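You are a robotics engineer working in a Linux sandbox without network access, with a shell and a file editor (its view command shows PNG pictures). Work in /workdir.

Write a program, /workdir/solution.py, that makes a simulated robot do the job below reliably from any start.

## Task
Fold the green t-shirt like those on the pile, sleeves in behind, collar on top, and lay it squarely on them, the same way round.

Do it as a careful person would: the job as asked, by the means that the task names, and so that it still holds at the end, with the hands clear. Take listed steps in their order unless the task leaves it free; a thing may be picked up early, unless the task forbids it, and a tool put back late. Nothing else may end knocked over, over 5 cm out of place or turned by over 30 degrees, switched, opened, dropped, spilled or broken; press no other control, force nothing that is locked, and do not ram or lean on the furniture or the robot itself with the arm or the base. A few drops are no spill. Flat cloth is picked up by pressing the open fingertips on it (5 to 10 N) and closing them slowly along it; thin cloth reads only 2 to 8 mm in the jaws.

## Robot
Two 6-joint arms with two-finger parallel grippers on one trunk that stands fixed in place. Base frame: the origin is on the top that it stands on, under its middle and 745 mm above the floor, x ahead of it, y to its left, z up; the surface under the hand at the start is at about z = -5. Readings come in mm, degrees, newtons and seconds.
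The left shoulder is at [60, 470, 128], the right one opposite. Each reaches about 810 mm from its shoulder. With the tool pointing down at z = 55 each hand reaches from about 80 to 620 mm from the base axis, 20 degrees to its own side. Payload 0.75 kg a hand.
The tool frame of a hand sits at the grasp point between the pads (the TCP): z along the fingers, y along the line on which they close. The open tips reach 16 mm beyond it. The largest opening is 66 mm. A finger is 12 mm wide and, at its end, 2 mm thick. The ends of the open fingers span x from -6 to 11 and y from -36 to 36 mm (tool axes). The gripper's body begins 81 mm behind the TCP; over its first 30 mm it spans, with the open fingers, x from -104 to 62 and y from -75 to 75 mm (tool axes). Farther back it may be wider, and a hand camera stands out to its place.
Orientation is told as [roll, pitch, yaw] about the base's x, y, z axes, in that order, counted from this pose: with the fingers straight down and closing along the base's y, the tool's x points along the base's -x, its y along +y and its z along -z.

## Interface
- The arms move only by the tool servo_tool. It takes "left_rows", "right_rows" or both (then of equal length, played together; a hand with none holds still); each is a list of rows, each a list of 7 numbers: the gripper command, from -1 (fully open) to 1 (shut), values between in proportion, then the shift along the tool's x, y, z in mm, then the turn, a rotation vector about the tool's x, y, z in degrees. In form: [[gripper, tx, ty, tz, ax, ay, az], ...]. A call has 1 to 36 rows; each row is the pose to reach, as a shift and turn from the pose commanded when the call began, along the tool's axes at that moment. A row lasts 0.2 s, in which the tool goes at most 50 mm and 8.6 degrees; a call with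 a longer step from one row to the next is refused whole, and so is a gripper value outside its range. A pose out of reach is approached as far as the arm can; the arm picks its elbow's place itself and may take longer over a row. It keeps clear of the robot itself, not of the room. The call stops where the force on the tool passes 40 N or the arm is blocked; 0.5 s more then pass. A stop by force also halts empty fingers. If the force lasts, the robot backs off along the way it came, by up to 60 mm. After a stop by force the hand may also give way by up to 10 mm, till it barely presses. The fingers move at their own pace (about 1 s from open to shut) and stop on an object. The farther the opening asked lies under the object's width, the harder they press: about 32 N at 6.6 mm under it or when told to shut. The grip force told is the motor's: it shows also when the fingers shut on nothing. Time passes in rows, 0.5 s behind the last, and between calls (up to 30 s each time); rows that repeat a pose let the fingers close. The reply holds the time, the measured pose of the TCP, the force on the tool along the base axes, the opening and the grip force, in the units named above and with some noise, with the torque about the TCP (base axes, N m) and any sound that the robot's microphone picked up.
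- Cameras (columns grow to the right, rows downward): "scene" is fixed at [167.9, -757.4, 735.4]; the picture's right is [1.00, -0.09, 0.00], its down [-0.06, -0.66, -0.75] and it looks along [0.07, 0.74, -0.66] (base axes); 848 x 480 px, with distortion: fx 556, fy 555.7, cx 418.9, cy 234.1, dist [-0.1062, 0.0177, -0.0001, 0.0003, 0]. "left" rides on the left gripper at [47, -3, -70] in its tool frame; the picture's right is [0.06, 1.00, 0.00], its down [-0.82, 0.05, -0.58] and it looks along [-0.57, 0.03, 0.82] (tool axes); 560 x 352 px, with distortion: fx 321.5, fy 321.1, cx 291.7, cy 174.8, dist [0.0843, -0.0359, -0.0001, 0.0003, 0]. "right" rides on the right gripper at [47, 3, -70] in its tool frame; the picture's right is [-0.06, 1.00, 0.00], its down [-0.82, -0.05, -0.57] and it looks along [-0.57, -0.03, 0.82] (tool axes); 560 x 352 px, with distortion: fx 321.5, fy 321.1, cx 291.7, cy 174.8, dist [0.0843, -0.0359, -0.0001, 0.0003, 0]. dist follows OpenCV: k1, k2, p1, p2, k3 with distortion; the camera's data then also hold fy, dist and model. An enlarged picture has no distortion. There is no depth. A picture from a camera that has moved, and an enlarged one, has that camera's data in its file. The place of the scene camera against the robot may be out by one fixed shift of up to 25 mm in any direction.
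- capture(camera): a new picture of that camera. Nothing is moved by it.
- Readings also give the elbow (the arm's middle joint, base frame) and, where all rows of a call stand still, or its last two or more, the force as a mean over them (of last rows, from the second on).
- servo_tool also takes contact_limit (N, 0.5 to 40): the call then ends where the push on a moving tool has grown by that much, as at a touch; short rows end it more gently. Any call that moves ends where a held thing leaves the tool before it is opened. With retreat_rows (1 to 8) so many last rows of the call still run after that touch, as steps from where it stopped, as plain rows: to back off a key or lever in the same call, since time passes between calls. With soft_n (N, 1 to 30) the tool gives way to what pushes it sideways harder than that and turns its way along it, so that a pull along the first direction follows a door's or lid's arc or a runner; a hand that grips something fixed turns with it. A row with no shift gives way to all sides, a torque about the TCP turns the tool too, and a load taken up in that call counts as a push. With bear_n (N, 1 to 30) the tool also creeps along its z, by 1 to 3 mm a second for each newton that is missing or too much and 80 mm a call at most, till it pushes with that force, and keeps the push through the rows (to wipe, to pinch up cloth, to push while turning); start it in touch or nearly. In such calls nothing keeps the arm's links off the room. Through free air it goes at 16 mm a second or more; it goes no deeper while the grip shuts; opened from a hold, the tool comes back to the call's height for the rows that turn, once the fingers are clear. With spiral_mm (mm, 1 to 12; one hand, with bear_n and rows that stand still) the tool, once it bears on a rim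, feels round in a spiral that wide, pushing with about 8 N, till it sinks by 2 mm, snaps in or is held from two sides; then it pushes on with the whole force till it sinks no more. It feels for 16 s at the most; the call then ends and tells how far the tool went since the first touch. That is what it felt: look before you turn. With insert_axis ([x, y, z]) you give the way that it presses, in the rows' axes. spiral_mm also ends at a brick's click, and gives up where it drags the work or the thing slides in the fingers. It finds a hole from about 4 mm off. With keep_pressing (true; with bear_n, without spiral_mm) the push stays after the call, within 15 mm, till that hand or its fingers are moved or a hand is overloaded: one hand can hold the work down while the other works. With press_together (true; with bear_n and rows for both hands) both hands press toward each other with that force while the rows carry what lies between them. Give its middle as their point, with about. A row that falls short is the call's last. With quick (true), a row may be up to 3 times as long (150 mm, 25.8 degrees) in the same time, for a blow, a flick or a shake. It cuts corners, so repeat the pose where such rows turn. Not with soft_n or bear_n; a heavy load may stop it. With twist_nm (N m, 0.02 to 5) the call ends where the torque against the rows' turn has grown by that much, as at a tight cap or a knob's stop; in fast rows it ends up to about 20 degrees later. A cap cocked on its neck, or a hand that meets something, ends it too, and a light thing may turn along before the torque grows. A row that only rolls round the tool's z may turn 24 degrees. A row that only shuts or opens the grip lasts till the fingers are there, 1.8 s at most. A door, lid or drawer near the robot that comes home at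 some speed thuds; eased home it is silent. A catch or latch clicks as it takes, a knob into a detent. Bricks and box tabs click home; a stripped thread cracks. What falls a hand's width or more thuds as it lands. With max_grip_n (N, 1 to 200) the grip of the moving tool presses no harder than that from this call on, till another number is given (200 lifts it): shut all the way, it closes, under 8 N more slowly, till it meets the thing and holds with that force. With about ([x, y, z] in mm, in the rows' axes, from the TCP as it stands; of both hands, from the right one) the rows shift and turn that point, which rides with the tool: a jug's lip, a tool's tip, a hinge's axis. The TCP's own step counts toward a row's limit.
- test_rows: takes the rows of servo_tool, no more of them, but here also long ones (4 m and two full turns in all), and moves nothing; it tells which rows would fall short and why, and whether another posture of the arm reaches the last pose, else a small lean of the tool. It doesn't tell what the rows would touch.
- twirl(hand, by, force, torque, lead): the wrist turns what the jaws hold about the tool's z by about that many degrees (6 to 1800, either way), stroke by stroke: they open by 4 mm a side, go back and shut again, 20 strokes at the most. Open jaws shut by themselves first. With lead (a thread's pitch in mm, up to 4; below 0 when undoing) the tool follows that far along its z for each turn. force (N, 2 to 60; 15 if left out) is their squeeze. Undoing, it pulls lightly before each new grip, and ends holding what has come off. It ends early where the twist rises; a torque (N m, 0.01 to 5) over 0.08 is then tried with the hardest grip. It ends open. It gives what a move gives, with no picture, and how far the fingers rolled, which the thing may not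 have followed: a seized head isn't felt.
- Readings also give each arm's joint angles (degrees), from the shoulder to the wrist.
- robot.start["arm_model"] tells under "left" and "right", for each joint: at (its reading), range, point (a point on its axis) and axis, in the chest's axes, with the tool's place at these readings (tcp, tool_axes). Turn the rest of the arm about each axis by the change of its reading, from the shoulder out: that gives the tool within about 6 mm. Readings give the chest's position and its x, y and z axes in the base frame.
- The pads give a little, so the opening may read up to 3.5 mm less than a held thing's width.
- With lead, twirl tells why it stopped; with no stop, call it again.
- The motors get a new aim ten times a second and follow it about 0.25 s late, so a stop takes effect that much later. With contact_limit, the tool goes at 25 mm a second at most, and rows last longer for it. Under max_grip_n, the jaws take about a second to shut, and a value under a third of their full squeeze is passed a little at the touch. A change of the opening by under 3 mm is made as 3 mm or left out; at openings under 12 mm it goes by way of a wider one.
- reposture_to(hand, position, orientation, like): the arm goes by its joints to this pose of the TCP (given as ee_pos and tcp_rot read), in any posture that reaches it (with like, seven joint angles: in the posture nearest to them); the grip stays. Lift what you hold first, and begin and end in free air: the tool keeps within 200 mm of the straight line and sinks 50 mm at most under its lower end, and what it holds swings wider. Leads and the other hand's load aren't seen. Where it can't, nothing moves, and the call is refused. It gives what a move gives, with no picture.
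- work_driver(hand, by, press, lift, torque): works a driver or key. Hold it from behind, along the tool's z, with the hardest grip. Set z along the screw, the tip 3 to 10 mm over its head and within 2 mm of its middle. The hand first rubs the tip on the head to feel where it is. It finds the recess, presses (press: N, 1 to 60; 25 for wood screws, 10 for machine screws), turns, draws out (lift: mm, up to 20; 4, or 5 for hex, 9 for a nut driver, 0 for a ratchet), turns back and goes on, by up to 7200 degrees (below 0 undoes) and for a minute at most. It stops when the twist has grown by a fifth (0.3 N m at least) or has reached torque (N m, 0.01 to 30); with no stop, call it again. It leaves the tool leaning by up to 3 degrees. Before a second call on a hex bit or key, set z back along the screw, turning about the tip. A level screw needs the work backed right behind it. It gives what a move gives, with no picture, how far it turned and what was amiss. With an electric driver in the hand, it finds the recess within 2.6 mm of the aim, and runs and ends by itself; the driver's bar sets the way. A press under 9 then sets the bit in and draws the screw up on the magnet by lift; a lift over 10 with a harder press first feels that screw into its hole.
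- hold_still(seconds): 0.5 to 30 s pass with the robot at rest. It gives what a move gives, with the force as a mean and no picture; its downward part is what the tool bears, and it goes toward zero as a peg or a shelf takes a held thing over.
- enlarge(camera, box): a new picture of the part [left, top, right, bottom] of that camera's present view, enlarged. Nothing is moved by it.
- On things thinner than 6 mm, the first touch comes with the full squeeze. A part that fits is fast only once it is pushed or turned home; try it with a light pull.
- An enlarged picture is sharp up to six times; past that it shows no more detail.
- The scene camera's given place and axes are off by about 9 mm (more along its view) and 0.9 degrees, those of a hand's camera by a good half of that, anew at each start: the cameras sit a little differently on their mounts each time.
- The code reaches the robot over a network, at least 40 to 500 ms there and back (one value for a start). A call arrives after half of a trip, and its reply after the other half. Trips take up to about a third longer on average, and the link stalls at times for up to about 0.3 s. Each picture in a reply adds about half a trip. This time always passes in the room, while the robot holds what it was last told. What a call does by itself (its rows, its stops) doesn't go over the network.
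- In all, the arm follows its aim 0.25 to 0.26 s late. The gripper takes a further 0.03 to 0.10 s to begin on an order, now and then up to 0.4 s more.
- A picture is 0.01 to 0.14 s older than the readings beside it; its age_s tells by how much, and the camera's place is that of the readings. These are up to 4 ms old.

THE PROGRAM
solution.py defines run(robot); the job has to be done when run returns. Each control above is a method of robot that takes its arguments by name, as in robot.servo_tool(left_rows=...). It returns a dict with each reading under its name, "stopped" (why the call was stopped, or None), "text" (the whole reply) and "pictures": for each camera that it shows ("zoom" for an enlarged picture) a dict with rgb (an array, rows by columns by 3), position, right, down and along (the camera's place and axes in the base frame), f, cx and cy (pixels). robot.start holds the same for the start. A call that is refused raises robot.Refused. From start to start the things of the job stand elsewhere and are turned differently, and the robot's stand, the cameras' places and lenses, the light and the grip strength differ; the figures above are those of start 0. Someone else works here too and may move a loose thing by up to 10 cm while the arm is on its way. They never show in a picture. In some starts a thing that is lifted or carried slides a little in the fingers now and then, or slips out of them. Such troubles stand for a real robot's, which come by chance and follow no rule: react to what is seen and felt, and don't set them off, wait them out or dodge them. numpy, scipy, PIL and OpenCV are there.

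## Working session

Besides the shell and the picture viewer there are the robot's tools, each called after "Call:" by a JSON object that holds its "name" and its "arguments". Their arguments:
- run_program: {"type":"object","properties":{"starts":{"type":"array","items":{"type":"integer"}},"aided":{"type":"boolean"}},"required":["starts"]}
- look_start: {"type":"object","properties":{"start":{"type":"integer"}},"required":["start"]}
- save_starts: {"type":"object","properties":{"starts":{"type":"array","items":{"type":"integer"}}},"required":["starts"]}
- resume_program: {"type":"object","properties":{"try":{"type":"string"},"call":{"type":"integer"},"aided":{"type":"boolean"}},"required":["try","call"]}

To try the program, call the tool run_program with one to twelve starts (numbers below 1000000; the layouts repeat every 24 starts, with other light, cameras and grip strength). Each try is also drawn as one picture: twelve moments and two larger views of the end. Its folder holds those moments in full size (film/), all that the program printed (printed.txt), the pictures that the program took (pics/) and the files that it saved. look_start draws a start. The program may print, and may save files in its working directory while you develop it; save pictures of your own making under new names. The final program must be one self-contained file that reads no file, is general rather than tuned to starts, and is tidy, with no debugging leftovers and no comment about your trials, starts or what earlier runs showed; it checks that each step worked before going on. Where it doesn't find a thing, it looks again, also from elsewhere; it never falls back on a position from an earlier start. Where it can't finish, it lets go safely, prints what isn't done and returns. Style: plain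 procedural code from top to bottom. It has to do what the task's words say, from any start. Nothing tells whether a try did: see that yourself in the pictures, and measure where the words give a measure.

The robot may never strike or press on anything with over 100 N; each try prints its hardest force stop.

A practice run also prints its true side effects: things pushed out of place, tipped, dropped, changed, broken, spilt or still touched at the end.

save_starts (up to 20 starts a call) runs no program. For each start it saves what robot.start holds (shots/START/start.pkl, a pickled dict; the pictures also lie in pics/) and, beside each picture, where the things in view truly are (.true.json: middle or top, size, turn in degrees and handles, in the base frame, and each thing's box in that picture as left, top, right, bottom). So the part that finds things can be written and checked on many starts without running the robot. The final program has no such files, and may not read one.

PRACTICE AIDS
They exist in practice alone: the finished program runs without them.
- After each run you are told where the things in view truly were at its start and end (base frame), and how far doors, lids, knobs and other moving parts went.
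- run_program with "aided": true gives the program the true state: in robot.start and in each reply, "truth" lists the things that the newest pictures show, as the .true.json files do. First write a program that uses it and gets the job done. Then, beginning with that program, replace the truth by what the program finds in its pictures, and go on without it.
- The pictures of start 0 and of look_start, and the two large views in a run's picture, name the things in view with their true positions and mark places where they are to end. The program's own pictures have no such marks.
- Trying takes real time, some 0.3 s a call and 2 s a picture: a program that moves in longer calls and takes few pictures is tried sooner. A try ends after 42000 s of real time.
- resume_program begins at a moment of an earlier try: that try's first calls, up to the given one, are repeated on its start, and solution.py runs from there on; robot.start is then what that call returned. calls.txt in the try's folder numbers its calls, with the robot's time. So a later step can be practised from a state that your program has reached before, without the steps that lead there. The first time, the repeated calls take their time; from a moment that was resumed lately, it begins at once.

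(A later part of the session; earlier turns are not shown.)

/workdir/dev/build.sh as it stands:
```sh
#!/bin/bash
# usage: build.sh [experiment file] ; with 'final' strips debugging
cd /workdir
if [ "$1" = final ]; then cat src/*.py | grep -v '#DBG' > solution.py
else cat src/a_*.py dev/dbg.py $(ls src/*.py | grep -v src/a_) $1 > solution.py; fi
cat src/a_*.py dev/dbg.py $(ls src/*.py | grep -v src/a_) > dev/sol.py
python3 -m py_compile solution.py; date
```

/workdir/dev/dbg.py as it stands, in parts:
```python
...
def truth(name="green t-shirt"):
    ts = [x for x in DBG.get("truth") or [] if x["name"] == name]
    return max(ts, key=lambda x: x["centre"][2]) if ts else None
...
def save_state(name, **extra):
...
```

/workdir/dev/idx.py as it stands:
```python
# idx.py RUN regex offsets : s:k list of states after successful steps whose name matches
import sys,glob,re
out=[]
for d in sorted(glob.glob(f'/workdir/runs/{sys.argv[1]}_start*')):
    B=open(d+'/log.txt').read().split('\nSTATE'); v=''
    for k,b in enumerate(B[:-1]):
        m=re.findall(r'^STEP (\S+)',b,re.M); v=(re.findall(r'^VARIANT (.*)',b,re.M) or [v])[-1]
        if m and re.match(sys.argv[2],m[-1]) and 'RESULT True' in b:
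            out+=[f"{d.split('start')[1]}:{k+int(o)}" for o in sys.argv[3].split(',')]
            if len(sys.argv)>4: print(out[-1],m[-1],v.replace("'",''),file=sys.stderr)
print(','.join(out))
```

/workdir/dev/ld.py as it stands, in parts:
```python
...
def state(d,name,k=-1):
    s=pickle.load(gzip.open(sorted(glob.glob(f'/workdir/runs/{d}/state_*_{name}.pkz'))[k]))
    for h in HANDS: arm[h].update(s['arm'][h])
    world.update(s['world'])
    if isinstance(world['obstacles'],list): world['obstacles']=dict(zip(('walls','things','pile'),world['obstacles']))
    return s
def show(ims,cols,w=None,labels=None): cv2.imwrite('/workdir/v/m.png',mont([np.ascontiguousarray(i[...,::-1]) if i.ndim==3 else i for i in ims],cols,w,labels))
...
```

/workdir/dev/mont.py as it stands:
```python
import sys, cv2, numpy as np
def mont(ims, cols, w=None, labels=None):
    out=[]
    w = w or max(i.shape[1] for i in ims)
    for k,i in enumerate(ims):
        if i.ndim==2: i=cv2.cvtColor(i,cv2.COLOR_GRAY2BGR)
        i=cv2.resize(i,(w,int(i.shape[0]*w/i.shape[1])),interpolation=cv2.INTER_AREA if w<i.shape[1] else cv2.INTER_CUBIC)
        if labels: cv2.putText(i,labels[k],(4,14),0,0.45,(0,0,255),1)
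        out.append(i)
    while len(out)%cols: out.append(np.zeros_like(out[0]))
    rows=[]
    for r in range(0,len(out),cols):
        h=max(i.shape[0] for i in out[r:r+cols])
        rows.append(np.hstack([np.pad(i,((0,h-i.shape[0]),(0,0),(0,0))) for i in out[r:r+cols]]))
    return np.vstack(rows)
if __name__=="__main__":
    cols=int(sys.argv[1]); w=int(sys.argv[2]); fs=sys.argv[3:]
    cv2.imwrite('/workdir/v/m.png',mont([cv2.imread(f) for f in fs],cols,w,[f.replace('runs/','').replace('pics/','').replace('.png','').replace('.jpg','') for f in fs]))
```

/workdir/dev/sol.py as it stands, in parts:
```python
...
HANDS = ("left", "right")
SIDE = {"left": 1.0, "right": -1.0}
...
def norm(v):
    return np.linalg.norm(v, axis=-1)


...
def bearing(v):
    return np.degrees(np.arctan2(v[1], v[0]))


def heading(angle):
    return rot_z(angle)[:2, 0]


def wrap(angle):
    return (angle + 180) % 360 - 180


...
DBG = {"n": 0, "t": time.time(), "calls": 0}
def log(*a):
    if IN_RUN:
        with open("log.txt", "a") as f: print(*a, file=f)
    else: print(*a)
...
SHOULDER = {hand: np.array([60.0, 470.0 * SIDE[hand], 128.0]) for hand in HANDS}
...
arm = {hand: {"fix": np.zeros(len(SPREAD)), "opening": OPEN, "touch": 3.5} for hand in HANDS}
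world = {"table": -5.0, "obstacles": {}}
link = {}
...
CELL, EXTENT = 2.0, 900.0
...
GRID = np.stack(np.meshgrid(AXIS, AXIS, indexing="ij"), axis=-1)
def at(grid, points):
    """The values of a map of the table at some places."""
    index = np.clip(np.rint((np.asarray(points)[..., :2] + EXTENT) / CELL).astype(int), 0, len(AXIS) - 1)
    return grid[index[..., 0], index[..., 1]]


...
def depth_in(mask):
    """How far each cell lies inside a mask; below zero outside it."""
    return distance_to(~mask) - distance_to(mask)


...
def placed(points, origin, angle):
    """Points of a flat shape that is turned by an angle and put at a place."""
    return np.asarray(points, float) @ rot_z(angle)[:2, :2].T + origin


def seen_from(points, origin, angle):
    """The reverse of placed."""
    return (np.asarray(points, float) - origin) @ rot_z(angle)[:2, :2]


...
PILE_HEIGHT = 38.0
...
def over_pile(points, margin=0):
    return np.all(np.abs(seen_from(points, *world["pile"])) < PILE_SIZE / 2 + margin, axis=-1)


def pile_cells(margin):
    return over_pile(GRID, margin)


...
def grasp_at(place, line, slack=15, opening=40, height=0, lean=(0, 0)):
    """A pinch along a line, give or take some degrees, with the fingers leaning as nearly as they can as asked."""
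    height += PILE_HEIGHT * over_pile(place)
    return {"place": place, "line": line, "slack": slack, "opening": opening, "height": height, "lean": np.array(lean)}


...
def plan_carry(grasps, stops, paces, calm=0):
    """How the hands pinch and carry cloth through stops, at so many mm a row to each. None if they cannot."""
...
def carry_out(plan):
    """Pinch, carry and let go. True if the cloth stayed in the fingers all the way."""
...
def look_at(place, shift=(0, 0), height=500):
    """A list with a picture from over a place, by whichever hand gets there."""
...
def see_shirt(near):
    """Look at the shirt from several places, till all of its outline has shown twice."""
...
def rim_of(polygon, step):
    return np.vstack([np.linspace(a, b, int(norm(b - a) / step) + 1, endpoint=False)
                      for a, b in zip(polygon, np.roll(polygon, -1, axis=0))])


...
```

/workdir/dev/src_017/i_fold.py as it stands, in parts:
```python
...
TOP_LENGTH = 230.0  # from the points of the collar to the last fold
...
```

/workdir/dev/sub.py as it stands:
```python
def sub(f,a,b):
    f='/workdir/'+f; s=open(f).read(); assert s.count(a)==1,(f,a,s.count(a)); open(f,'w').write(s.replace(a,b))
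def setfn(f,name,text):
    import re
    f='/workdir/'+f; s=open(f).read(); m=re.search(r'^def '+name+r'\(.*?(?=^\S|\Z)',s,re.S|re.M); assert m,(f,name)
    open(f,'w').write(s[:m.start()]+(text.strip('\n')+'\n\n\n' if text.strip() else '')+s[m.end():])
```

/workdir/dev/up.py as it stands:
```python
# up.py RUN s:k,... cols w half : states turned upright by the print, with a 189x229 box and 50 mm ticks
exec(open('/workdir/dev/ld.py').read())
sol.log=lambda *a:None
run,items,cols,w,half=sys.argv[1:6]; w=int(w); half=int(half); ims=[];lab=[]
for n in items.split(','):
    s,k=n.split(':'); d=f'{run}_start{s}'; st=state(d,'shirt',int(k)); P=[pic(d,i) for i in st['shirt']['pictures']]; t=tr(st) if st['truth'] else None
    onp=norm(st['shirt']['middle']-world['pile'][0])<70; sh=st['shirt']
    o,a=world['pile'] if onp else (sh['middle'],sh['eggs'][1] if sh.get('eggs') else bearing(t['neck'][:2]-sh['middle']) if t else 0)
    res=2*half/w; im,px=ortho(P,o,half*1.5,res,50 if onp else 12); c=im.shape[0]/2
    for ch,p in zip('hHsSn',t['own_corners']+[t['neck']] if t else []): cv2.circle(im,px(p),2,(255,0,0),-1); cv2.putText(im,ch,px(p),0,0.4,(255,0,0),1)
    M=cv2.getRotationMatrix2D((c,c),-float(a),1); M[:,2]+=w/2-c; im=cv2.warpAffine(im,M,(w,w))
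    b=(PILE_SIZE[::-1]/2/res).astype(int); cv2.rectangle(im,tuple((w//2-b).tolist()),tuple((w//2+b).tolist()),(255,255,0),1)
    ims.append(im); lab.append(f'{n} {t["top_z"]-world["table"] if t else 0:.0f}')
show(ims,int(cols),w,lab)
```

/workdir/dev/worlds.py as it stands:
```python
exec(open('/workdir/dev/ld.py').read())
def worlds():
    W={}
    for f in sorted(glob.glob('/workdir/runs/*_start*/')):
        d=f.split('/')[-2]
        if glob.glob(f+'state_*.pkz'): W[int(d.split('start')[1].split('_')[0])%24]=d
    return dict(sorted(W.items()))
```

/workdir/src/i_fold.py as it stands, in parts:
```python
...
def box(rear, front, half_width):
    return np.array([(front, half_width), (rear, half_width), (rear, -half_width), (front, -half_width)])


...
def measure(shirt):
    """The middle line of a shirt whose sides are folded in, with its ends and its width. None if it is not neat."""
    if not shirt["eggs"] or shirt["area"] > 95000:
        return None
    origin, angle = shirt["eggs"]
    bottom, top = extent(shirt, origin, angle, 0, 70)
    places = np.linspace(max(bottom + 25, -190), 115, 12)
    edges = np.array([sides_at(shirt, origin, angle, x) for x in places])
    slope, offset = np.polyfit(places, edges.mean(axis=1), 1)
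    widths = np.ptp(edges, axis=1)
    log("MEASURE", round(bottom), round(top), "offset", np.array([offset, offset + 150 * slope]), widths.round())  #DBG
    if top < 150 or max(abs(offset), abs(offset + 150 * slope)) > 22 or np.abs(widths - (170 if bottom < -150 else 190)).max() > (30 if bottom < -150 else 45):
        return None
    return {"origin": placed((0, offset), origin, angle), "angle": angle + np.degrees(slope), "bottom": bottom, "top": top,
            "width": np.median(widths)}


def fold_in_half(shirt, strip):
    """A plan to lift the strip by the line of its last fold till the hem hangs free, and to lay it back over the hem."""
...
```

View /workdir/v/m.png

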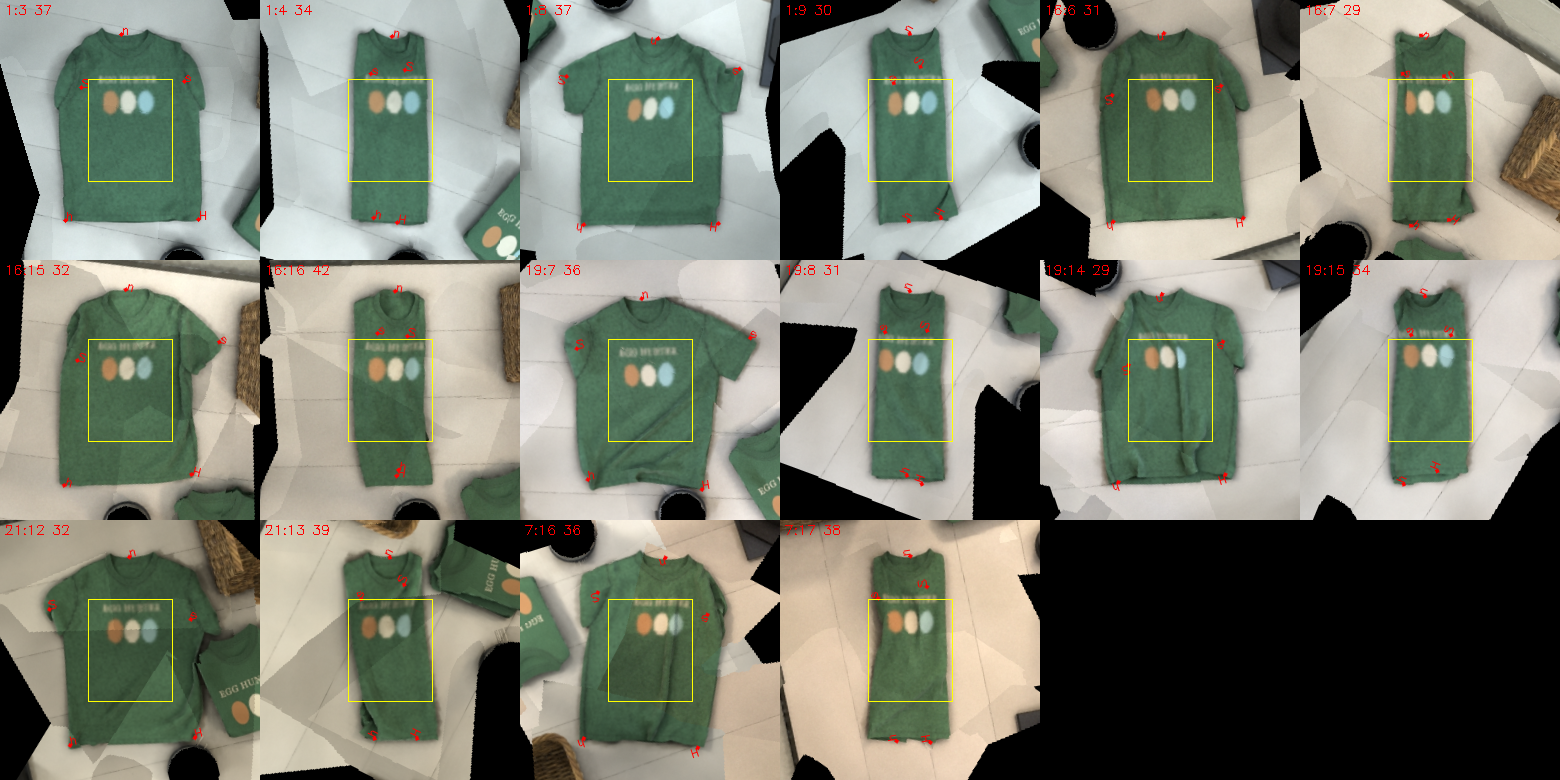

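```bash
cd /workdir && cat dev/ld.py dev/mock.py; cat > dev/maps.py <<'EOF'
exec(open('/workdir/dev/worlds.py').read())
def mapim():
    im=np.full(GRID.shape[:2]+(3,),60,np.uint8); im[world['top']]=220; im[world['obstacles']['things'][0]<1]=(150,100,50); im[world['obstacles']['walls'][0]<1]=(90,90,130); im[pile_cells(0)]=(40,140,70)
    im=np.ascontiguousarray(im[::-1,::-1]); n=im.shape[0]
    px=lambda p:tuple(int(v) for v in (n-1-(np.asarray(p)[:2]+EXTENT)/CELL)[::-1])
    o,a=world['pile']; cv2.arrowedLine(im,px(o),px(o+100*heading(a)),(255,255,0),4)
    for h in HANDS: cv2.circle(im,px(SHOULDER[h]),int(650/CELL),(255,0,0),2)
    return im,px
if __name__=='__main__':
    ims=[];lab=[]
    for k,d in worlds().items():
        state(d,'*',0); im,px=mapim(); ims.append(im); lab.append(f'{k} {d}')
    show(ims,7,230,lab)
EOF
python3 dev/maps.py
```

```text
import sys; sys.path.insert(0,'/workdir/dev')
import sol
from sol import *
from mont import mont
import gzip, glob
def pic(d,i): return pickle.load(open(f'/workdir/runs/{d}/p{i:03d}.pkl','rb'))
def state(d,name,k=-1):
    s=pickle.load(gzip.open(sorted(glob.glob(f'/workdir/runs/{d}/state_*_{name}.pkz'))[k]))
    for h in HANDS: arm[h].update(s['arm'][h])
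    world.update(s['world'])
    if isinstance(world['obstacles'],list): world['obstacles']=dict(zip(('walls','things','pile'),world['obstacles']))
    return s
def show(ims,cols,w=None,labels=None): cv2.imwrite('/workdir/v/m.png',mont([np.ascontiguousarray(i[...,::-1]) if i.ndim==3 else i for i in ims],cols,w,labels))
def topview(im): return np.ascontiguousarray(im[::-1,::-1])
def ortho(P,mid,half=320,res=1.6,h=5):
    a=np.arange(half,-half,-res); G=above(np.stack(np.meshgrid(a+mid[0],a+mid[1],indexing='ij'),-1),h)
    out=np.zeros(G.shape,np.uint8); best=np.full(G.shape[:2],1e9)
    for p in P:
        im,ok=on_map(p,p['rgb'],G); c=camera_pose(p)[0]; d=np.where(ok,norm(G[...,:2]-c[:2])+3*np.maximum(0,15-cv2.distanceTransform(ok.astype(np.uint8),cv2.DIST_L2,3))*10,2e9); m=d<best; out[m]=im[m]; best[m]=d[m]
    px=lambda p:(int((mid[1]+half-p[1])/res),int((mid[0]+half-p[0])/res))
    return out,px
def tr(s):
    t=[x for x in s['truth'] if x['name']=='green t-shirt']; return t[0] if t else None
def draw_state(d,k,half=320,res=1.6,line=False,name='shirt'):
    s=state(d,name,k); sh=s['shirt']; im,px=ortho([pic(d,i) for i in sh['pictures']],sh['middle'],half,res)
    if line: cv2.polylines(im,[np.array([px(p) for p in sh['outline']])],True,(255,0,255),1)
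    t=tr(s)
    if t:
        for c,p in zip('hHsSn',t['own_corners']+[t['neck']]): cv2.circle(im,px(p),2,(255,0,0),-1); cv2.putText(im,c,px(p),0,0.5,(255,0,0),1)
    return im,px,s
def nstates(d,name='shirt'): return len(glob.glob(f'/workdir/runs/{d}/state_*_{name}.pkz'))
def reshirt(d,k):
    s=state(d,'shirt',k); return shirt_in([pic(d,i) for i in s['shirt']['pictures']])[0]
def draw_lie(im,px,lie):
    for l,c in zip(layers_of(lie),itertools.cycle(((255,255,0),(0,255,255),(255,0,255)))): cv2.polylines(im,[np.array([px(p) for p in l])],True,c,1)
def cached(pat): 
    for f in sorted(glob.glob(f'/workdir/cache/{pat}.pkz')):
        c=pickle.load(gzip.open(f)); m=c['shirt']['middle']; c['shirt']['area']=c['shirt']['mask'].sum()*4; c['px']=lambda p,m=m:(int((m[1]+320-p[1])/1.6),int((m[0]+320-p[0])/1.6)); yield c
def marks(c):
    im=c['im'].copy(); t=c['truth']
    for ch,p in zip('hHsSn',t['own_corners']+[t['neck']] if t else []): cv2.circle(im,c['px'](p),2,(255,0,0),-1); cv2.putText(im,ch,c['px'](p),0,0.5,(255,0,0),1)
    return im
# dry run of solution.py on a mock robot: python3 dev/mock.py RUNDIR [lie x,y,angle]
import sys, importlib.util, numpy as np, cv2, pickle, gzip, glob, time
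from scipy.spatial.transform import Rotation
spec=importlib.util.spec_from_file_location('S','/workdir/solution.py'); S=importlib.util.module_from_spec(spec); spec.loader.exec_module(S)
class Mock:
    class Refused(Exception): pass
    def __init__(s,d):
        s.d=d; st=pickle.load(gzip.open(sorted(glob.glob(f'/workdir/runs/{d}/state_*.pkz'))[0])); s.st=st
        s.q={h:S.TUCKED.copy() for h in S.HANDS}; s.w={h:66. for h in S.HANDS}; s.t=0
        s.p=pickle.load(open(f'/workdir/runs/{d}/p001.pkl','rb')); s.held={}
        g=np.stack(np.meshgrid(np.arange(0,427,3.),np.arange(-240,241,3.)),-1).reshape(-1,2); s.uv=g[S.inside(S.PATTERN.astype(np.float32),g)>=0]
        s.ink=np.min([S.norm((s.uv-(263,y))*[.75,1]) for y in (-41,0,41)],0)<16
        s.start=s.reply()
    def lay(s,lie,up=False): s.xy=S.on_table(s.uv,np.array(lie,float)); s.up=np.full(len(s.uv),up); s.z=np.zeros(len(s.uv))
    def reply(s):
        r=dict(stopped=None,text='',time_s=s.t,pictures={})
        for h in S.HANDS:
            m=-S.SIDE[h]; r[h+'_joint angles']=np.insert(s.floor(h)*[m,1,1,m,1,m],2,0).tolist(); r[h+'_width']=s.w[h]; r[h+'_wrist_force']=[0,0,0]; r[h+'_gripper_force']=30*(s.w[h]<5)
        return r
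    def ik(s,h,tcp,axes):
        f=S.arm[h]['fix']; R=S.JOINT_RANGE; S.arm[h]['fix']=0*f; S.JOINT_RANGE=R+[-12,12]; q=S.solve(h,tcp+S.SHOULDER[h],axes); S.arm[h]['fix']=f; S.JOINT_RANGE=R; assert q is not None; return q
    def reposture_to(s,hand,position,orientation,like): return s.reply()
    def floor(s,h):
        t,a=S.chain(s.q[h])[2:]; d=S.world['table']+3-s.tip(h)[2]
        return s.ik(h,t+[0,0,d],a) if d>0 else s.q[h]
    def tip(s,h): t,a=S.tool_pose(h,s.q[h]+S.arm[h]['fix'][:6]); return t+a@S.TIP
    def servo_tool(s,quick=False,left_rows=None,right_rows=None,**kw):
        k=3 if quick else 1; rel={}
        for h,rows in (('left',left_rows),('right',right_rows)):
            if not rows: continue
            assert len(rows)<=36; o,f=S.chain(s.q[h]-S.sag(s.q[h]))[2:]; last=np.zeros(7)
            for r in map(np.array,rows):
                if S.norm(r[1:4]-last[1:4])>50*k or S.norm(S.turn_of(S.rot_by(last[4:]).T@S.rot_by(r[4:])))>8.6*k or abs(r[0])>1: raise s.Refused(f'{r} {last}')
                last=r; q=s.ik(h,o+f@r[1:4],f@S.rot_by(r[4:])); s.q[h]=q+S.sag(q); w=(1-r[0])*33
                if w<1 and h not in s.held and s.w[h]>1 and S.norm(s.xy-s.tip(h)[:2]).min()<10: s.held[h]=[s.tip(h)]
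                if h in s.held: s.held[h].append(s.tip(h))
                if w>5 and h in s.held: rel[h]=np.array(s.held.pop(h))
                s.w[h]=3. if h in s.held else w
        s.t+=.5+.2*len(left_rows or right_rows)
        if rel: s.cloth(list(rel.values()))
        return s.reply()
    def cloth(s,ways):
        a=np.array([w[0,:2] for w in ways]); b=np.array([w[-1,:2] for w in ways]); top=max(w[:,2].max() for w in ways)
        if top<45 or top>140:
            if len(ways)==2 and 350<S.norm(a[0]-a[1])<395:
                n=S.unit(a[0]-a[1])[::-1]*[1,-1]; n*=np.sign((a[0]-s.xy.mean(0))@n)
                for o,d in ((n,a[0]@n+10),(-n,168-a[0]@n)): m=s.xy@o>d; s.xy=S.turned_over(s.xy,(S.bearing(o),d)); s.z[m]=-1
            if top>380 and len(ways)==2 and S.norm(a[0]-a[1])<160:
                s.xy=S.placed(s.uv-(400,0),b.mean(0),S.bearing(ways[0][-3,:2]-ways[0][-8,:2])); s.z[:]=0; return
            if len(ways)==2 and S.norm(a[0]-a[1])<160 and s.z.min()>-2:
                n=S.unit(a[0]-a[1])[::-1]*[1,-1]; n*=np.sign((a[0]-s.xy[s.ink].mean(0))@n); m=s.xy@n>a[0]@n; s.xy=S.turned_over(s.xy,(S.bearing(n),a[0]@n))+20*n; s.z[m]=-2
            if len(ways)==2: s.xy=S.placed(s.xy-a.mean(0),b.mean(0),S.bearing(b[1]-b[0])-S.bearing(a[1]-a[0]))
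            elif top>200 and S.norm(b[0]-S.world['pile'][0])<150: s.xy=S.placed(s.xy-a[0],b[0],S.world['pile'][1]-S.bearing(s.xy.mean(0)-a[0]))
            else: s.xy=s.xy+b[0]-a[0]
        else:
            out=S.unit(a.mean(0)-b.mean(0)); d=(s.xy-(a+b).mean(0)/2)@out; m=d>0
            s.xy[m]-=2*d[m,None]*out; s.up[m]^=True; s.z[m]=2*s.z.max()+1-s.z[m]
    def capture(s,camera):
        h=camera; off,mount=s.st['arm'][h]['mount']; t,a=S.chain(s.q[h])[2:]; c=a@mount
        p={k:s.p[k] for k in ('f','fy','cx','cy','dist')}; p.update(position=t+S.SHOULDER[h]+a@off,right=c[:,0],down=c[:,1],along=c[:,2])
        tex=np.full(S.GRID.shape[:2]+(3,),200,np.uint8); i=np.argsort(s.z); ij=((s.xy[i]+S.EXTENT)/S.CELL).astype(int).clip(0,898); col=np.where((s.ink&s.up)[i,None],np.array([(150,190,240),(230,230,220),(240,150,60)])[np.digitize(s.uv[i,1],(-20,20))],[50,110,60])
        for z in np.unique(s.z):
            k=s.z[i]==z
            for d in ((0,0),(0,1),(1,0),(1,1)): tex[ij[k,0]+d[0],ij[k,1]+d[1]]=col[k]
        px=np.stack(np.meshgrid(np.arange(560.),np.arange(352.)),-1).reshape(-1,2); pp=dict(p,hand=h,joints=s.q[h])
        rgb=S.at(tex,S.back_project(pp,px,3)); w=S.back_project(pp,px,36); l=S.seen_from(w[:,:2],*s.st['world']['pile'])
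        rgb[np.all(np.abs(l)<S.PILE_SIZE/2,1)]=(50,110,60)
        for y,c in ((41,(240,150,60)),(0,(230,230,220)),(-41,(150,190,240))): rgb[S.norm((l-(-60,y))*[.75,1])<16]=c
        p['rgb']=rgb.reshape(352,560,3); r=s.reply(); r['pictures']={h:p}; return r
if __name__=='__main__':
    m=Mock(sys.argv[1]); m.lay(eval(sys.argv[2]),True)
    def survey(robot):
        S.link.update(robot=robot,reply=robot.start); S.world.update(m.st['world']); o=S.world['obstacles']; S.world['obstacles']=o if isinstance(o,dict) else dict(zip(('walls','things','pile'),o+[(S.distance_to(S.pile_cells(0)),48)]))
        for h in S.HANDS: S.arm[h].update(m.st['arm'][h]); S.arm[h].update(q=S.true_joints(h),unsure=True,opening=66)
        return S.see_shirt(m.xy.mean(0))
    S.survey=survey
    for a in sys.argv[3:]: exec(a,S.__dict__)
    t=time.time(); S.run(m); print('real',time.time()-t,'sim',m.t)
```

View /workdir/v/m.png

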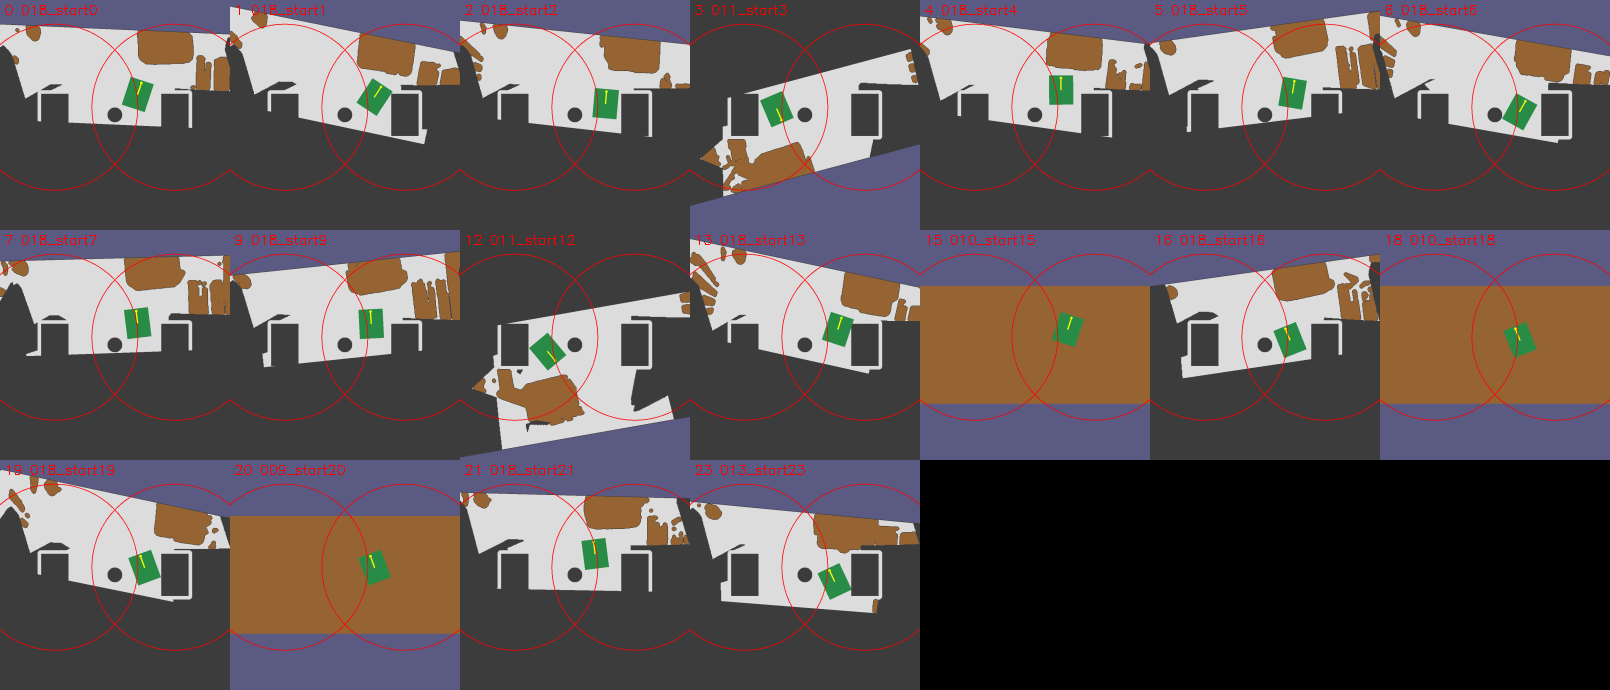

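```bash
cd /workdir && cp -r src dev/src_018 && grep -n "STATE" runs/018_start0/log.txt | cut -c1-60; grep -n "STATE" runs/018_start2/log.txt | cut -c1-60 | head -7; ls dev; python3 - <<'EOF'
exec(open('/workdir/dev/ld.py').read())
s=state('018_start0','shirt',7)
for t in s['truth']: print(t)
print(s['shirt']['eggs'], s['calls'], world['pile'], world['table'])
EOF
tail -3 runs/018_start0/calls.txt | cut -c1-200; sed -n '/STEP half/,/RESULT/p' runs/018_start0/log.txt | cut -c1-170 | grep -v "go_to\|^   >>"; cat dev/sub.py
```

```text
58:STATE shirt call 92 t=158.9 pic 39 04:01:08 {'top_z': 60.
74:STATE shirt call 106 t=188.4 pic 43 04:06:21 {'top_z': 36
101:STATE shirt call 128 t=233.5 pic 49 04:12:43 {'top_z': 3
126:STATE shirt call 146 t=274.3 pic 53 04:19:20 {'top_z': 3
149:STATE shirt call 162 t=315.2 pic 57 04:25:36 {'top_z': 4
175:STATE shirt call 181 t=362.5 pic 62 04:31:56 {'top_z': 2
200:STATE shirt call 199 t=408.3 pic 66 04:41:14 {'top_z': 2
221:STATE shirt call 213 t=442.2 pic 69 04:50:40 {'top_z': 3
239:STATE shirt call 230 t=474.7 pic 74 05:00:22 {'top_z': 9
55:STATE shirt call 87 t=149.0 pic 37 04:01:30 {'top_z': 56.
74:STATE shirt call 106 t=185.5 pic 43 04:07:02 {'top_z': 37
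99:STATE shirt call 126 t=232.0 pic 48 04:14:47 {'top_z': 23
126:STATE shirt call 146 t=286.3 pic 53 04:22:57 {'top_z': 1
152:STATE shirt call 166 t=331.9 pic 58 04:30:56 {'top_z': 1
173:STATE shirt call 180 t=364.5 pic 61 04:39:31 {'top_z': 3
191:STATE shirt call 197 t=397.6 pic 66 04:54:33 {'top_z': 9
build.sh
cal1.pkl
cal1.py
cal2.py
cal3.py
coll.py
coll2.py
dbg.py
e1.py
e2.py
e3.py
e4.py
e5.py
e6.py
e7.py
e8.py
e9.py
idx.py
last.py
ld.py
lib0.py
lib1.py
maps.py
mkcache.py
mock.py
mont.py
sag.py
seq.py
sol.py
src_016
src_017
src_018
st.py
sub.py
sum.sh
t_fit.py
t_hem.py
t_map.py
t_next.py
t_pinch.py
t_plan.py
t_rec.py
t_room.py
t_strip.py
top.py
up.py
vc.py
worlds.py
{'name': 'green t-shirt', 'centre': [339.0, 197.0, 10.0], 'corners': [[447.0, 96.0, 10.0], [384.0, 319.0, 11.0], [230.0, 268.0, 8.0], [283.0, 60.0, 4.0]], 'top_z': 36.0, 'own_corners': [[393.0, 165.0, 2.0], [304.0, 126.0, -4.0], [411.0, 169.0, 10.0], [326.0, 134.0, -4.0]], 'lies_open': 0.29, 'neck': [359.0, 72.0, -4.0]}
{'name': 'folded green t-shirt', 'centre': [165.0, -178.0, 26.0], 'size': [189.0, 229.0, 21.0], 'yaw': -108.0, 'tilt': 0, 'foot_top_z': [15.0, 36.0]}
{'name': 'folded green t-shirt', 'centre': [160.0, -185.0, 5.0], 'size': [189.0, 229.0, 21.0], 'yaw': -111.0, 'tilt': 0, 'foot_top_z': [-8.0, 17.0]}
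(array([322., 210.], dtype=float32), np.float32(-78.67239)) 213 (array([ 159.7, -179.1]), np.float64(-18.060409946567688)) -3.7683930044554437
272 552.4 s servo_tool
273 554.5 s servo_tool
274 554.6 s capture
STEP half True
twist 40.0 score None planning 0.15795278549194336
PLAN r [302.  105.9  10.7 107.7  28.6   9.1] -> [251.9 263.1  20.  107.7  16.4  47.2] l [415.3 142.    9.9 -72.3 -28.6  -9.1] -> [365.3 299.2  20.  -72.3 -28.6  -9.1]
  #202 pinch t=416.1 r [296.5 104.2  16.6] err [-2.2  1.9  4.8] F [-0.4, -1.9, 4.8] w 44.1 g 0.1 real 20
  #202 pinch t=416.1 l [420.9 143.8  17.1] err [1.4 0.6 3.2] F [0.7, -0.3, 9.0] w 43.5 g 0.1 real 20
  #203 pinch t=422.0 r [296.5 104.2  15.9] err [-1.9  2.1  5.1] F [-1.1, -4.6, 5.5] w 6.5 g 8.8 real 266
  #203 pinch t=422.0 l [420.9 143.8  16. ] err [ 0.9 -0.2  3.8] F [-4.3, 3.3, 10.2] w 4.2 g 31.8 real 266
  #204 play t=427.0 r [250.1 251.8  27.7] err [1.6 0.  3.9] F [-4.4, -12.6, 1.4] w 4.4 g 31.9 real 203
  #204 play t=427.0 l [370.8 301.   31.3] err [-0.5 -1.5 -4.1] F [5.0, -3.8, 0.9] w 4.0 g 32.1 real 203
  #205 carry_out t=428.6 r [250.1 251.8  97.7] err [-0.7  1.  -5.1] F [-1.2, -4.4, -1.2] w 26.4 g 0.1 real 56
  #205 carry_out t=428.6 l [370.8 301.  101.3] err [-1.4  0.4 -6.8] F [-0.2, 0.1, -3.9] w 26.0 g 0.1 real 56
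RESULT True
def sub(f,a,b):
    f='/workdir/'+f; s=open(f).read(); assert s.count(a)==1,(f,a,s.count(a)); open(f,'w').write(s.replace(a,b))
def setfn(f,name,text):
    import re
    f='/workdir/'+f; s=open(f).read(); m=re.search(r'^def '+name+r'\(.*?(?=^\S|\Z)',s,re.S|re.M); assert m,(f,name)
    open(f,'w').write(s[:m.start()]+(text.strip('\n')+'\n\n\n' if text.strip() else '')+s[m.end():])
```

```bash
cd /workdir && python3 - <<'EOF'
exec(open('dev/sub.py').read())
setfn('src/i_fold.py','onto_pile','''
def track(begin, goals, last_angle):
    """Steps (x, y, angle) of a folded shirt's pivot as it is drawn fold first to goals, and turned on the spot."""
    steps = [begin]
    for goal in [*goals, None]:
        *place, angle = steps[-1]
        turn = wrap((last_angle if goal is None else bearing(place - goal)) - angle)
        steps += list(np.linspace(steps[-1], (*place, angle + turn), int(abs(turn) / 15) + 2)[1:])
        if goal is not None:
            steps += list(np.linspace(steps[-1], (*goal, angle + turn), int(norm(goal - place) / 40) + 2)[1:])
    return np.array(steps)


def swept(steps, points):
    """Where points, given from the pivot, are at each step."""
    turned = np.exp(1j * np.radians(steps[:, 2:])) * (np.reshape(points, (-1, 2)) @ [1, 1j])
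    return steps[:, None, :2] + np.dstack([turned.real, turned.imag])


def tracks_to_pile(begin, length):
    """The few best tracks from a step to the top of the pile."""
    middle, angle = world["pile"]
    end = placed((PIVOT - length / 2, 0), middle, angle)
    rim = rim_of(box(-PIVOT, length - PIVOT, 95), 40)
    room = np.minimum(depth_in(world["top"]), 15)
    options = []
    for via in [[]] + [[end + far * heading(way)] for far in (220, 300, 380, 460) for way in range(0, 360, 10)]:
        steps = track(begin, via + [end], angle)
        cloth, turns = swept(steps, rim), np.abs(np.diff(steps[:, 2], prepend=begin[2]))
        arrived = norm(steps[:, :2] - end) < 1
        sideways = over_pile(cloth[:, rim[:, 0] > 60 - PIVOT], 5).sum(axis=1) * ~arrived
        cost = (4 * (15 - at(room, cloth).min(axis=1)).sum() + turns @ (1 + 1.5 * arrived + sideways)
                + 0.2 * norm(np.diff(steps[:, :2], axis=0)).sum())
        options.append((cost, steps))
    return [steps for _, steps in sorted(options, key=lambda option: option[0])[:4]]


def draw_along(steps, hands):
    """A plan to draw the folded shirt along a track by its fold, with its collar end sliding behind."""
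    points = [(INSET - PIVOT, (len(hands) - 1) * SIDE[hand] * 62) for hand in hands]
    near_pile = at(world["obstacles"]["pile"][0], swept(steps, [(-PIVOT, y) for y in (-90, 0, 90)])).min(axis=1)
    heights = LOW + np.maximum(np.interp(near_pile, (25, 90), (PILE_HEIGHT + CLIMB, 0)), over_pile(steps[:, :2]) * (PILE_HEIGHT + CLIMB))
    heights[-1] = 18 + PILE_HEIGHT * over_pile(steps[-1, :2])
    grasps, stops = {}, {}
    for hand, point in zip(hands, points):
        way = swept(steps, point)[:, 0]
        grasps[hand] = grasp_at(way[0], steps[0, 2], 15, GAPE, 2, placed((0, -30 * np.sign(point[1])), 0, steps[0, 2]))
        stops[hand] = [(*place, height, angle - steps[0, 2]) for place, height, angle in zip(way, heights, steps[:, 2])]
    return plan_carry(grasps, stops, [50] * len(steps))


def onto_pile(packet, choices):
    """A plan to draw the folded shirt onto the pile, or else as far toward it as one grasp allows."""
    begin = np.r_[placed((packet["bottom"] + PIVOT, 0), packet["origin"], packet["angle"]), packet["angle"]]
    length = packet["top"] - packet["bottom"]
    tracks = tracks_to_pile(begin, length)
    rim = rim_of(box(-PIVOT, length - PIVOT, 95), 40)
    parts = [tracks[0][:count] for count in range(np.argmax(over_pile(swept(tracks[0], rim), 30).any(axis=1)), 3, -2)]
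    for steps, hands in itertools.product(tracks + parts, choices):
        plan = draw_along(steps, hands)
        if plan and plan["twist"] < 45:
            log("TRACK", hands, steps[[0, -1]], len(steps))  #DBG
            return dict(plan, middle=swept(steps[-1:], (length / 2 - PIVOT, 0))[0, 0], on_pile=over_pile(steps[-1, :2]), steps=steps)
    return None
''')
EOF
cat > dev/t_drag.py <<'EOF'
__name__='x'; exec(open('/workdir/dev/maps.py').read())
sol.__dict__.update(PIVOT=178,INSET=12,LOW=20,CLIMB=25,GAPE=56)
ims=[];lab=[]
for n in sys.argv[1].split(','):
    d,k=n.split(':'); s=state('018_start'+d,'shirt',int(k)); sh=s['shirt']; p=measure(sh); im,px=mapim(); t=time.time()
    cv2.polylines(im,[np.array([px(q) for q in sh['outline']])],True,(0,90,0),3)
    pl=p and onto_pile(p,eval(sys.argv[2]))
    if pl:
        for b in swept(pl['steps'],box(-178,60,92))[::2]: cv2.polylines(im,[np.array([px(q) for q in b])],True,(0,0,255),1)
        for h,w in pl['poses'].items(): cv2.polylines(im,[np.array([px(q) for q in w])],False,(255,0,255),2)
    ims.append(im[130:600,200:700]); lab.append(f"{n} {pl and (list(pl['poses']),round(pl['twist']),len(list(pl['carry'].values())[0]))} {time.time()-t:.1f}s")
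show(ims,4,380,lab)
EOF
dev/build.sh dev/e9.py; python3 dev/t_drag.py $(python3 dev/idx.py 018 half 0) "[HANDS[1:],HANDS[:1]]" | grep -v MEAS | tail -3
```

```text
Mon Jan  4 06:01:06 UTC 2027
 [ 301.6   35.4 -310. ]] 22
TRACK ('right',) [[ 280.3  137.9   17.8]
 [ 223.  -203.5    2.9]] 21
```

View /workdir/v/m.png

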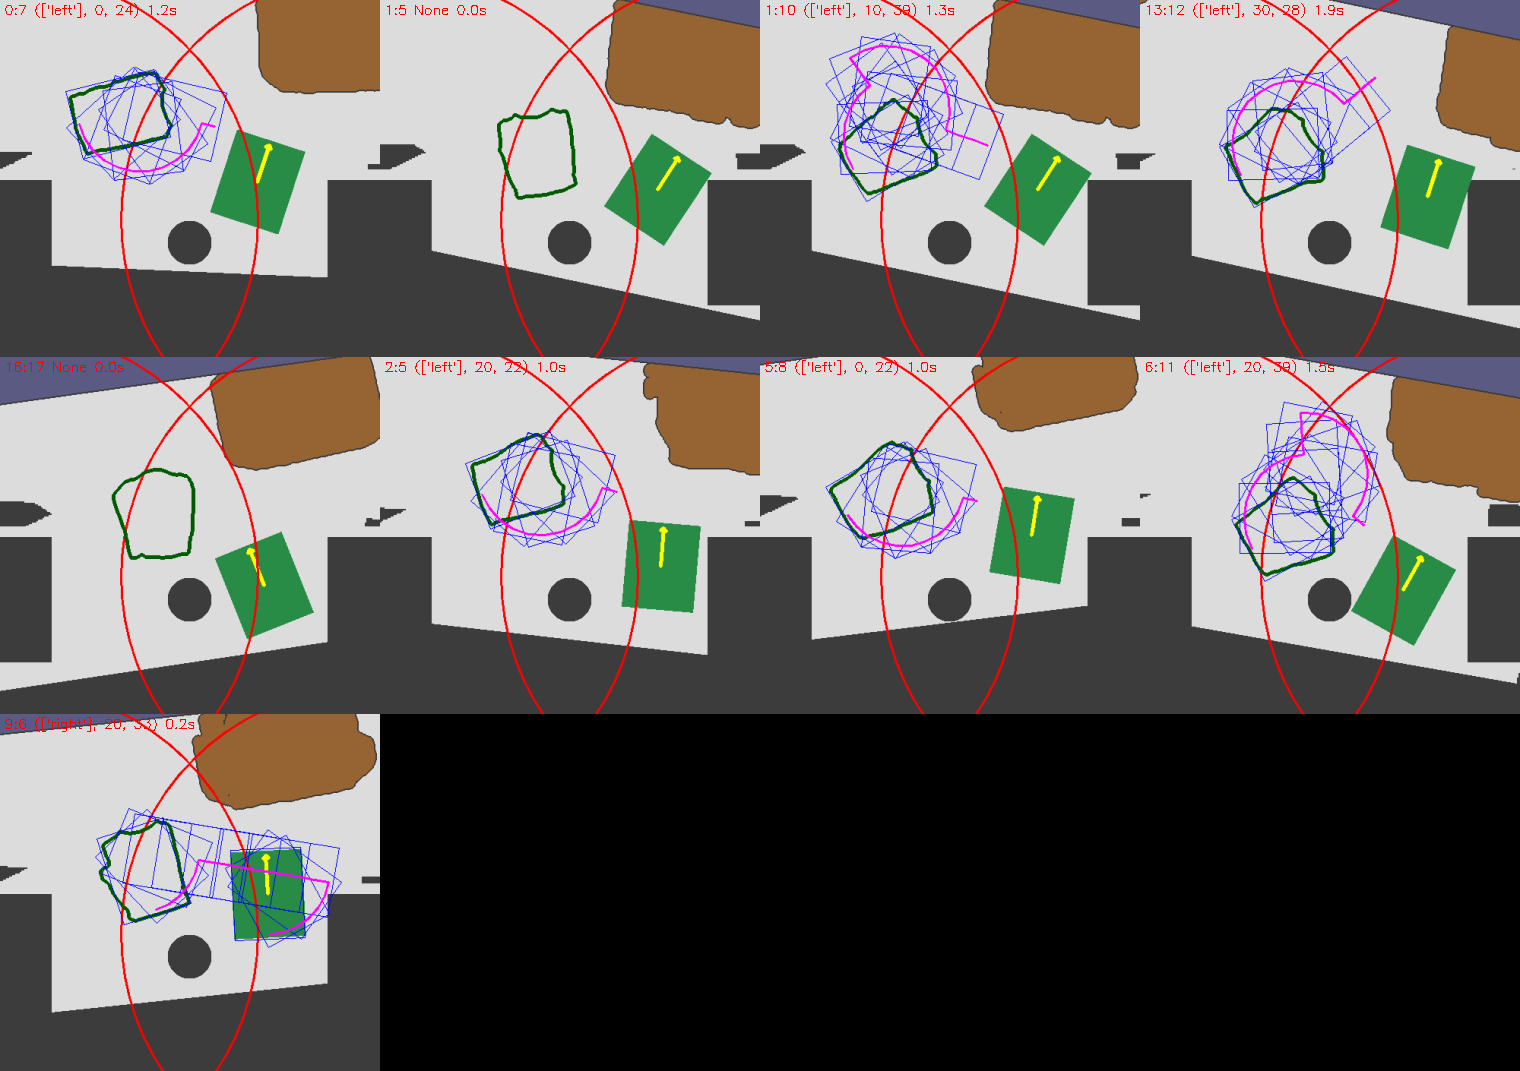

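```bash
cd /workdir && python3 - <<'EOF'
exec(open('dev/sub.py').read())
sub('src/i_fold.py','rim[:, 0] > 60 - PIVOT], 5)','rim[:, 0] > 90 - PIVOT], 0)')
sub('src/i_fold.py','if top < 150 or max(abs(offset), abs(offset + 150 * slope)) > 22 or','if top < 140 or max(abs(offset), abs(offset + 150 * slope)) > 30 or')
EOF
cat >> dev/dbg.py <<'EOF'
def restore(robot, path):
    import gzip
    s = pickle.load(gzip.open(path)); link.update(robot=robot, reply=robot.start); world.update(s["world"]); DBG["calls"] = s["calls"]
    for h in HANDS: arm[h].update(s["arm"][h])
    return s
def log_fit():
    t, p = truth(), truth("folded green t-shirt")
    if t and p:
        o, a = np.array(p["centre"][:2]), p["yaw"] + 90; a += 180 * (abs(wrap(a - world["pile"][1])) > 90)
        log("TRUE corners", seen_from(np.array(t["corners"])[:, :2], o, a).round().tolist(), "neck", seen_from(np.array(t["neck"][:2]), o, a).round(), "top", t["top_z"] - p["foot_top_z"][1], "pile", p["centre"], p["yaw"])


EOF
cat > dev/e10.py <<'EOF'
TILT=0;SWING=150;EXTRA=15;PACE=55;TOP_LENGTH=238
PIVOT=178;INSET=12;LOW=20;CLIMB=25;GAPE=56
def look_pile():
    P=sum((look_at(world["pile"][0],placed(d,0,world["pile"][1]),450) for d in ((-50,0),(90,80),(-90,80),(-90,-80),(90,-80))),[])
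    save_state("shirt",shirt=dict(pictures=P,middle=world["pile"][0])); log_fit()
@guarded
def run(robot):
    s=restore(robot,"/workdir/runs/018_start2/state_166_shirt.pkz"); shirt=s["shirt"]
    for k in range(4):
        f=measure(shirt)
        plan=fold_in_half(shirt,f) if f["bottom"]<-200 else onto_pile(f,[HANDS[1:],HANDS[:1]])
        log("STEP x True"); done=carry_out(plan); log("RESULT",done)
        if plan.get("on_pile"): return look_pile()
        shirt=see_shirt(plan["middle"]); log("EGGS",shirt["eggs"])
EOF
dev/build.sh dev/e10.py; sed -n 164,168p runs/018_start2/calls.txt
```

```text
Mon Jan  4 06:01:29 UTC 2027
164 329.5 s servo_tool
165 331.9 s servo_tool
166 332.0 s capture
167 335.7 s servo_tool
168 338.4 s servo_tool
```

Call:
{"name": "resume_program", "arguments": {"try": "018_start2", "call": 166, "aided": true}}

```text
start 2: the program ran to its end; ended at 435 s after 44 calls; force stops 0; side effects: none; picture: runs/019_start2/film.png
truly, at the start (base frame, mm): green t-shirt middle [164.0, 107.0, 13.0], its own corners (two of the hem, then the upper outer ends) [[112.0, 87.0, -6.0], [169.0, 112.0, -7.0], [193.0, 43.0, -8.0], [129.0, 225.0, -7.0]], the middle of its top edge [213.0, 139.0, -7.0], 22% lying open; washing basket middle [459.0, -429.0, 56.0], turned -92.0 degrees; folded green t-shirt middle [94.0, -242.0, 22.0], turned -96.0 degrees
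truly, at the end (base frame, mm): green t-shirt middle [52.0, -263.0, 45.0], its own corners (two of the hem, then the upper outer ends) [[122.0, -200.0, 40.0], [99.0, -314.0, 41.0], [119.0, -227.0, 50.0], [129.0, -286.0, 34.0]], the middle of its top edge [174.0, -297.0, 34.0], 28% lying open; folded green t-shirt middle [87.0, -245.0, 22.0], turned -99.0 degrees; folded green t-shirt middle [91.0, -251.0, 1.0], turned -99.0 degrees
```

```bash
cd /workdir; grep -E "^(STATE|TRUE|TRACK|EGGS|MEAS|RESULT|CRASH)|pinch|play" runs/019_start2/log.txt | cut -c1-170; python3 dev/up.py 019 2:0,2:1,2:2 3 420 190
```

```text
MEASURE -272 161 offset [1.  7.1] [173. 168. 169. 170. 168. 166. 165. 164. 164. 163. 160. 159.]
  #169 pinch t=339.4 r [262.3  62.5  12.1] err [-2.7  2.5  4.3] F [0.0, 1.5, 5.4] w 44.0 g 0.0 real 6
  #169 pinch t=339.4 l [387.3 104.9  11.5] err [1.2 1.2 2.3] F [-4.9, 3.9, 8.2] w 43.8 g 0.7 real 6
  #170 pinch t=345.2 r [262.3  62.5  11.4] err [-2.3  3.7  5. ] F [-0.3, 2.9, 6.6] w 6.4 g 14.8 real 62
  #170 pinch t=345.2 l [387.3 104.9   9.5] err [1.6 0.5 4.1] F [1.4, -0.2, 9.3] w 6.2 g 6.6 real 62
  #171 play t=349.7 r [211.2 213.6  26.3] err [1.4 2.6 0.4] F [-0.8, -14.1, 1.2] w 5.0 g 33.2 real 47
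  #171 play t=349.7 l [334.2 261.2  27.2] err [-1.9 -1.6 -4.6] F [4.8, -2.8, -0.7] w 3.5 g 33.2 real 47
RESULT True
STATE shirt call 180 t=364.0 pic 3 06:14:53 {'top_z': 32.0, 'own_corners': [[397.0, 128.0, -2.0], [274.0, 105.0, -3.0], [380.0, 122.0, 7.0], [319.0, 110.0, -8.0]], 'lies_
EGGS (array([294., 178.], dtype=float32), np.float32(-75.256424))
MEASURE -87 158 offset [ 4.1 22.6] [165. 170. 178. 184. 191. 195. 198. 199. 200. 199. 200. 199.]
TRACK ('left',) [[331.7  94.7 -68.2]
  #182 pinch t=369.1 l [270.3 248.9  10.3] err [-0.  -0.8  2.5] F [-1.5, 0.3, 11.4] w 55.7 g 0.1 real 8
  #183 pinch t=374.9 l [270.3 248.9  10.1] err [ 1.6 -2.1  2.5] F [0.6, -0.6, 11.5] w 7.8 g 12.9 real 77
  #184 play t=379.9 l [277.7 -99.6  26.3] err [-3.3  0.  -1.9] F [-4.3, 13.2, -0.4] w 6.2 g 8.2 real 60
RESULT True
STATE shirt call 193 t=400.2 pic 6 06:18:28 {'top_z': 30.0, 'own_corners': [[246.0, 61.0, 0.0], [361.0, 9.0, -3.0], [266.0, 54.0, 6.0], [326.0, 34.0, -8.0]], 'lies_open':
EGGS (array([290., -44.], dtype=float32), np.float32(75.01336))
MEASURE -88 168 offset [3.5 4.3] [164. 176. 180. 185. 188. 192. 194. 198. 197. 200. 202. 205.]
TRACK ('right',) [[ 309.5   44.2   75.3]
  #195 pinch t=405.3 r [ 269.8 -117.1    9.8] err [2.4 1.2 4.6] F [0.5, -1.1, 10.8] w 55.5 g 0.1 real 7
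  #196 pinch t=407.1 r [ 269.8 -117.1   10.9] err [-0.3  2.8  3.6] F [0.3, -0.1, 7.2] w 6.1 g 33.6 real 26
  #197 play t=414.9 r [ 273.9 -134.2   57.7] err [ 2.2  1.8 -3.1] F [3.8, 4.8, -1.2] w 5.1 g 32.9 real 113
  #198 play t=419.1 r [ -20.2 -234.1   62. ] err [ 2.5 -1.7  2.7] F [0.6, -5.2, 6.9] w 4.8 g 33.3 real 56
RESULT True
STATE shirt call 210 t=435.3 pic 11 06:22:41 {'top_z': 79.0, 'own_corners': [[122.0, -200.0, 40.0], [99.0, -314.0, 41.0], [119.0, -227.0, 50.0], [129.0, -286.0, 34.0]], '
TRUE corners [[68.0, 88.0], [-121.0, 35.0], [-151.0, -79.0], [77.0, -121.0]] neck [ 94. -38.] top 46.0 pile [87.0, -245.0, 22.0] -99.0
```

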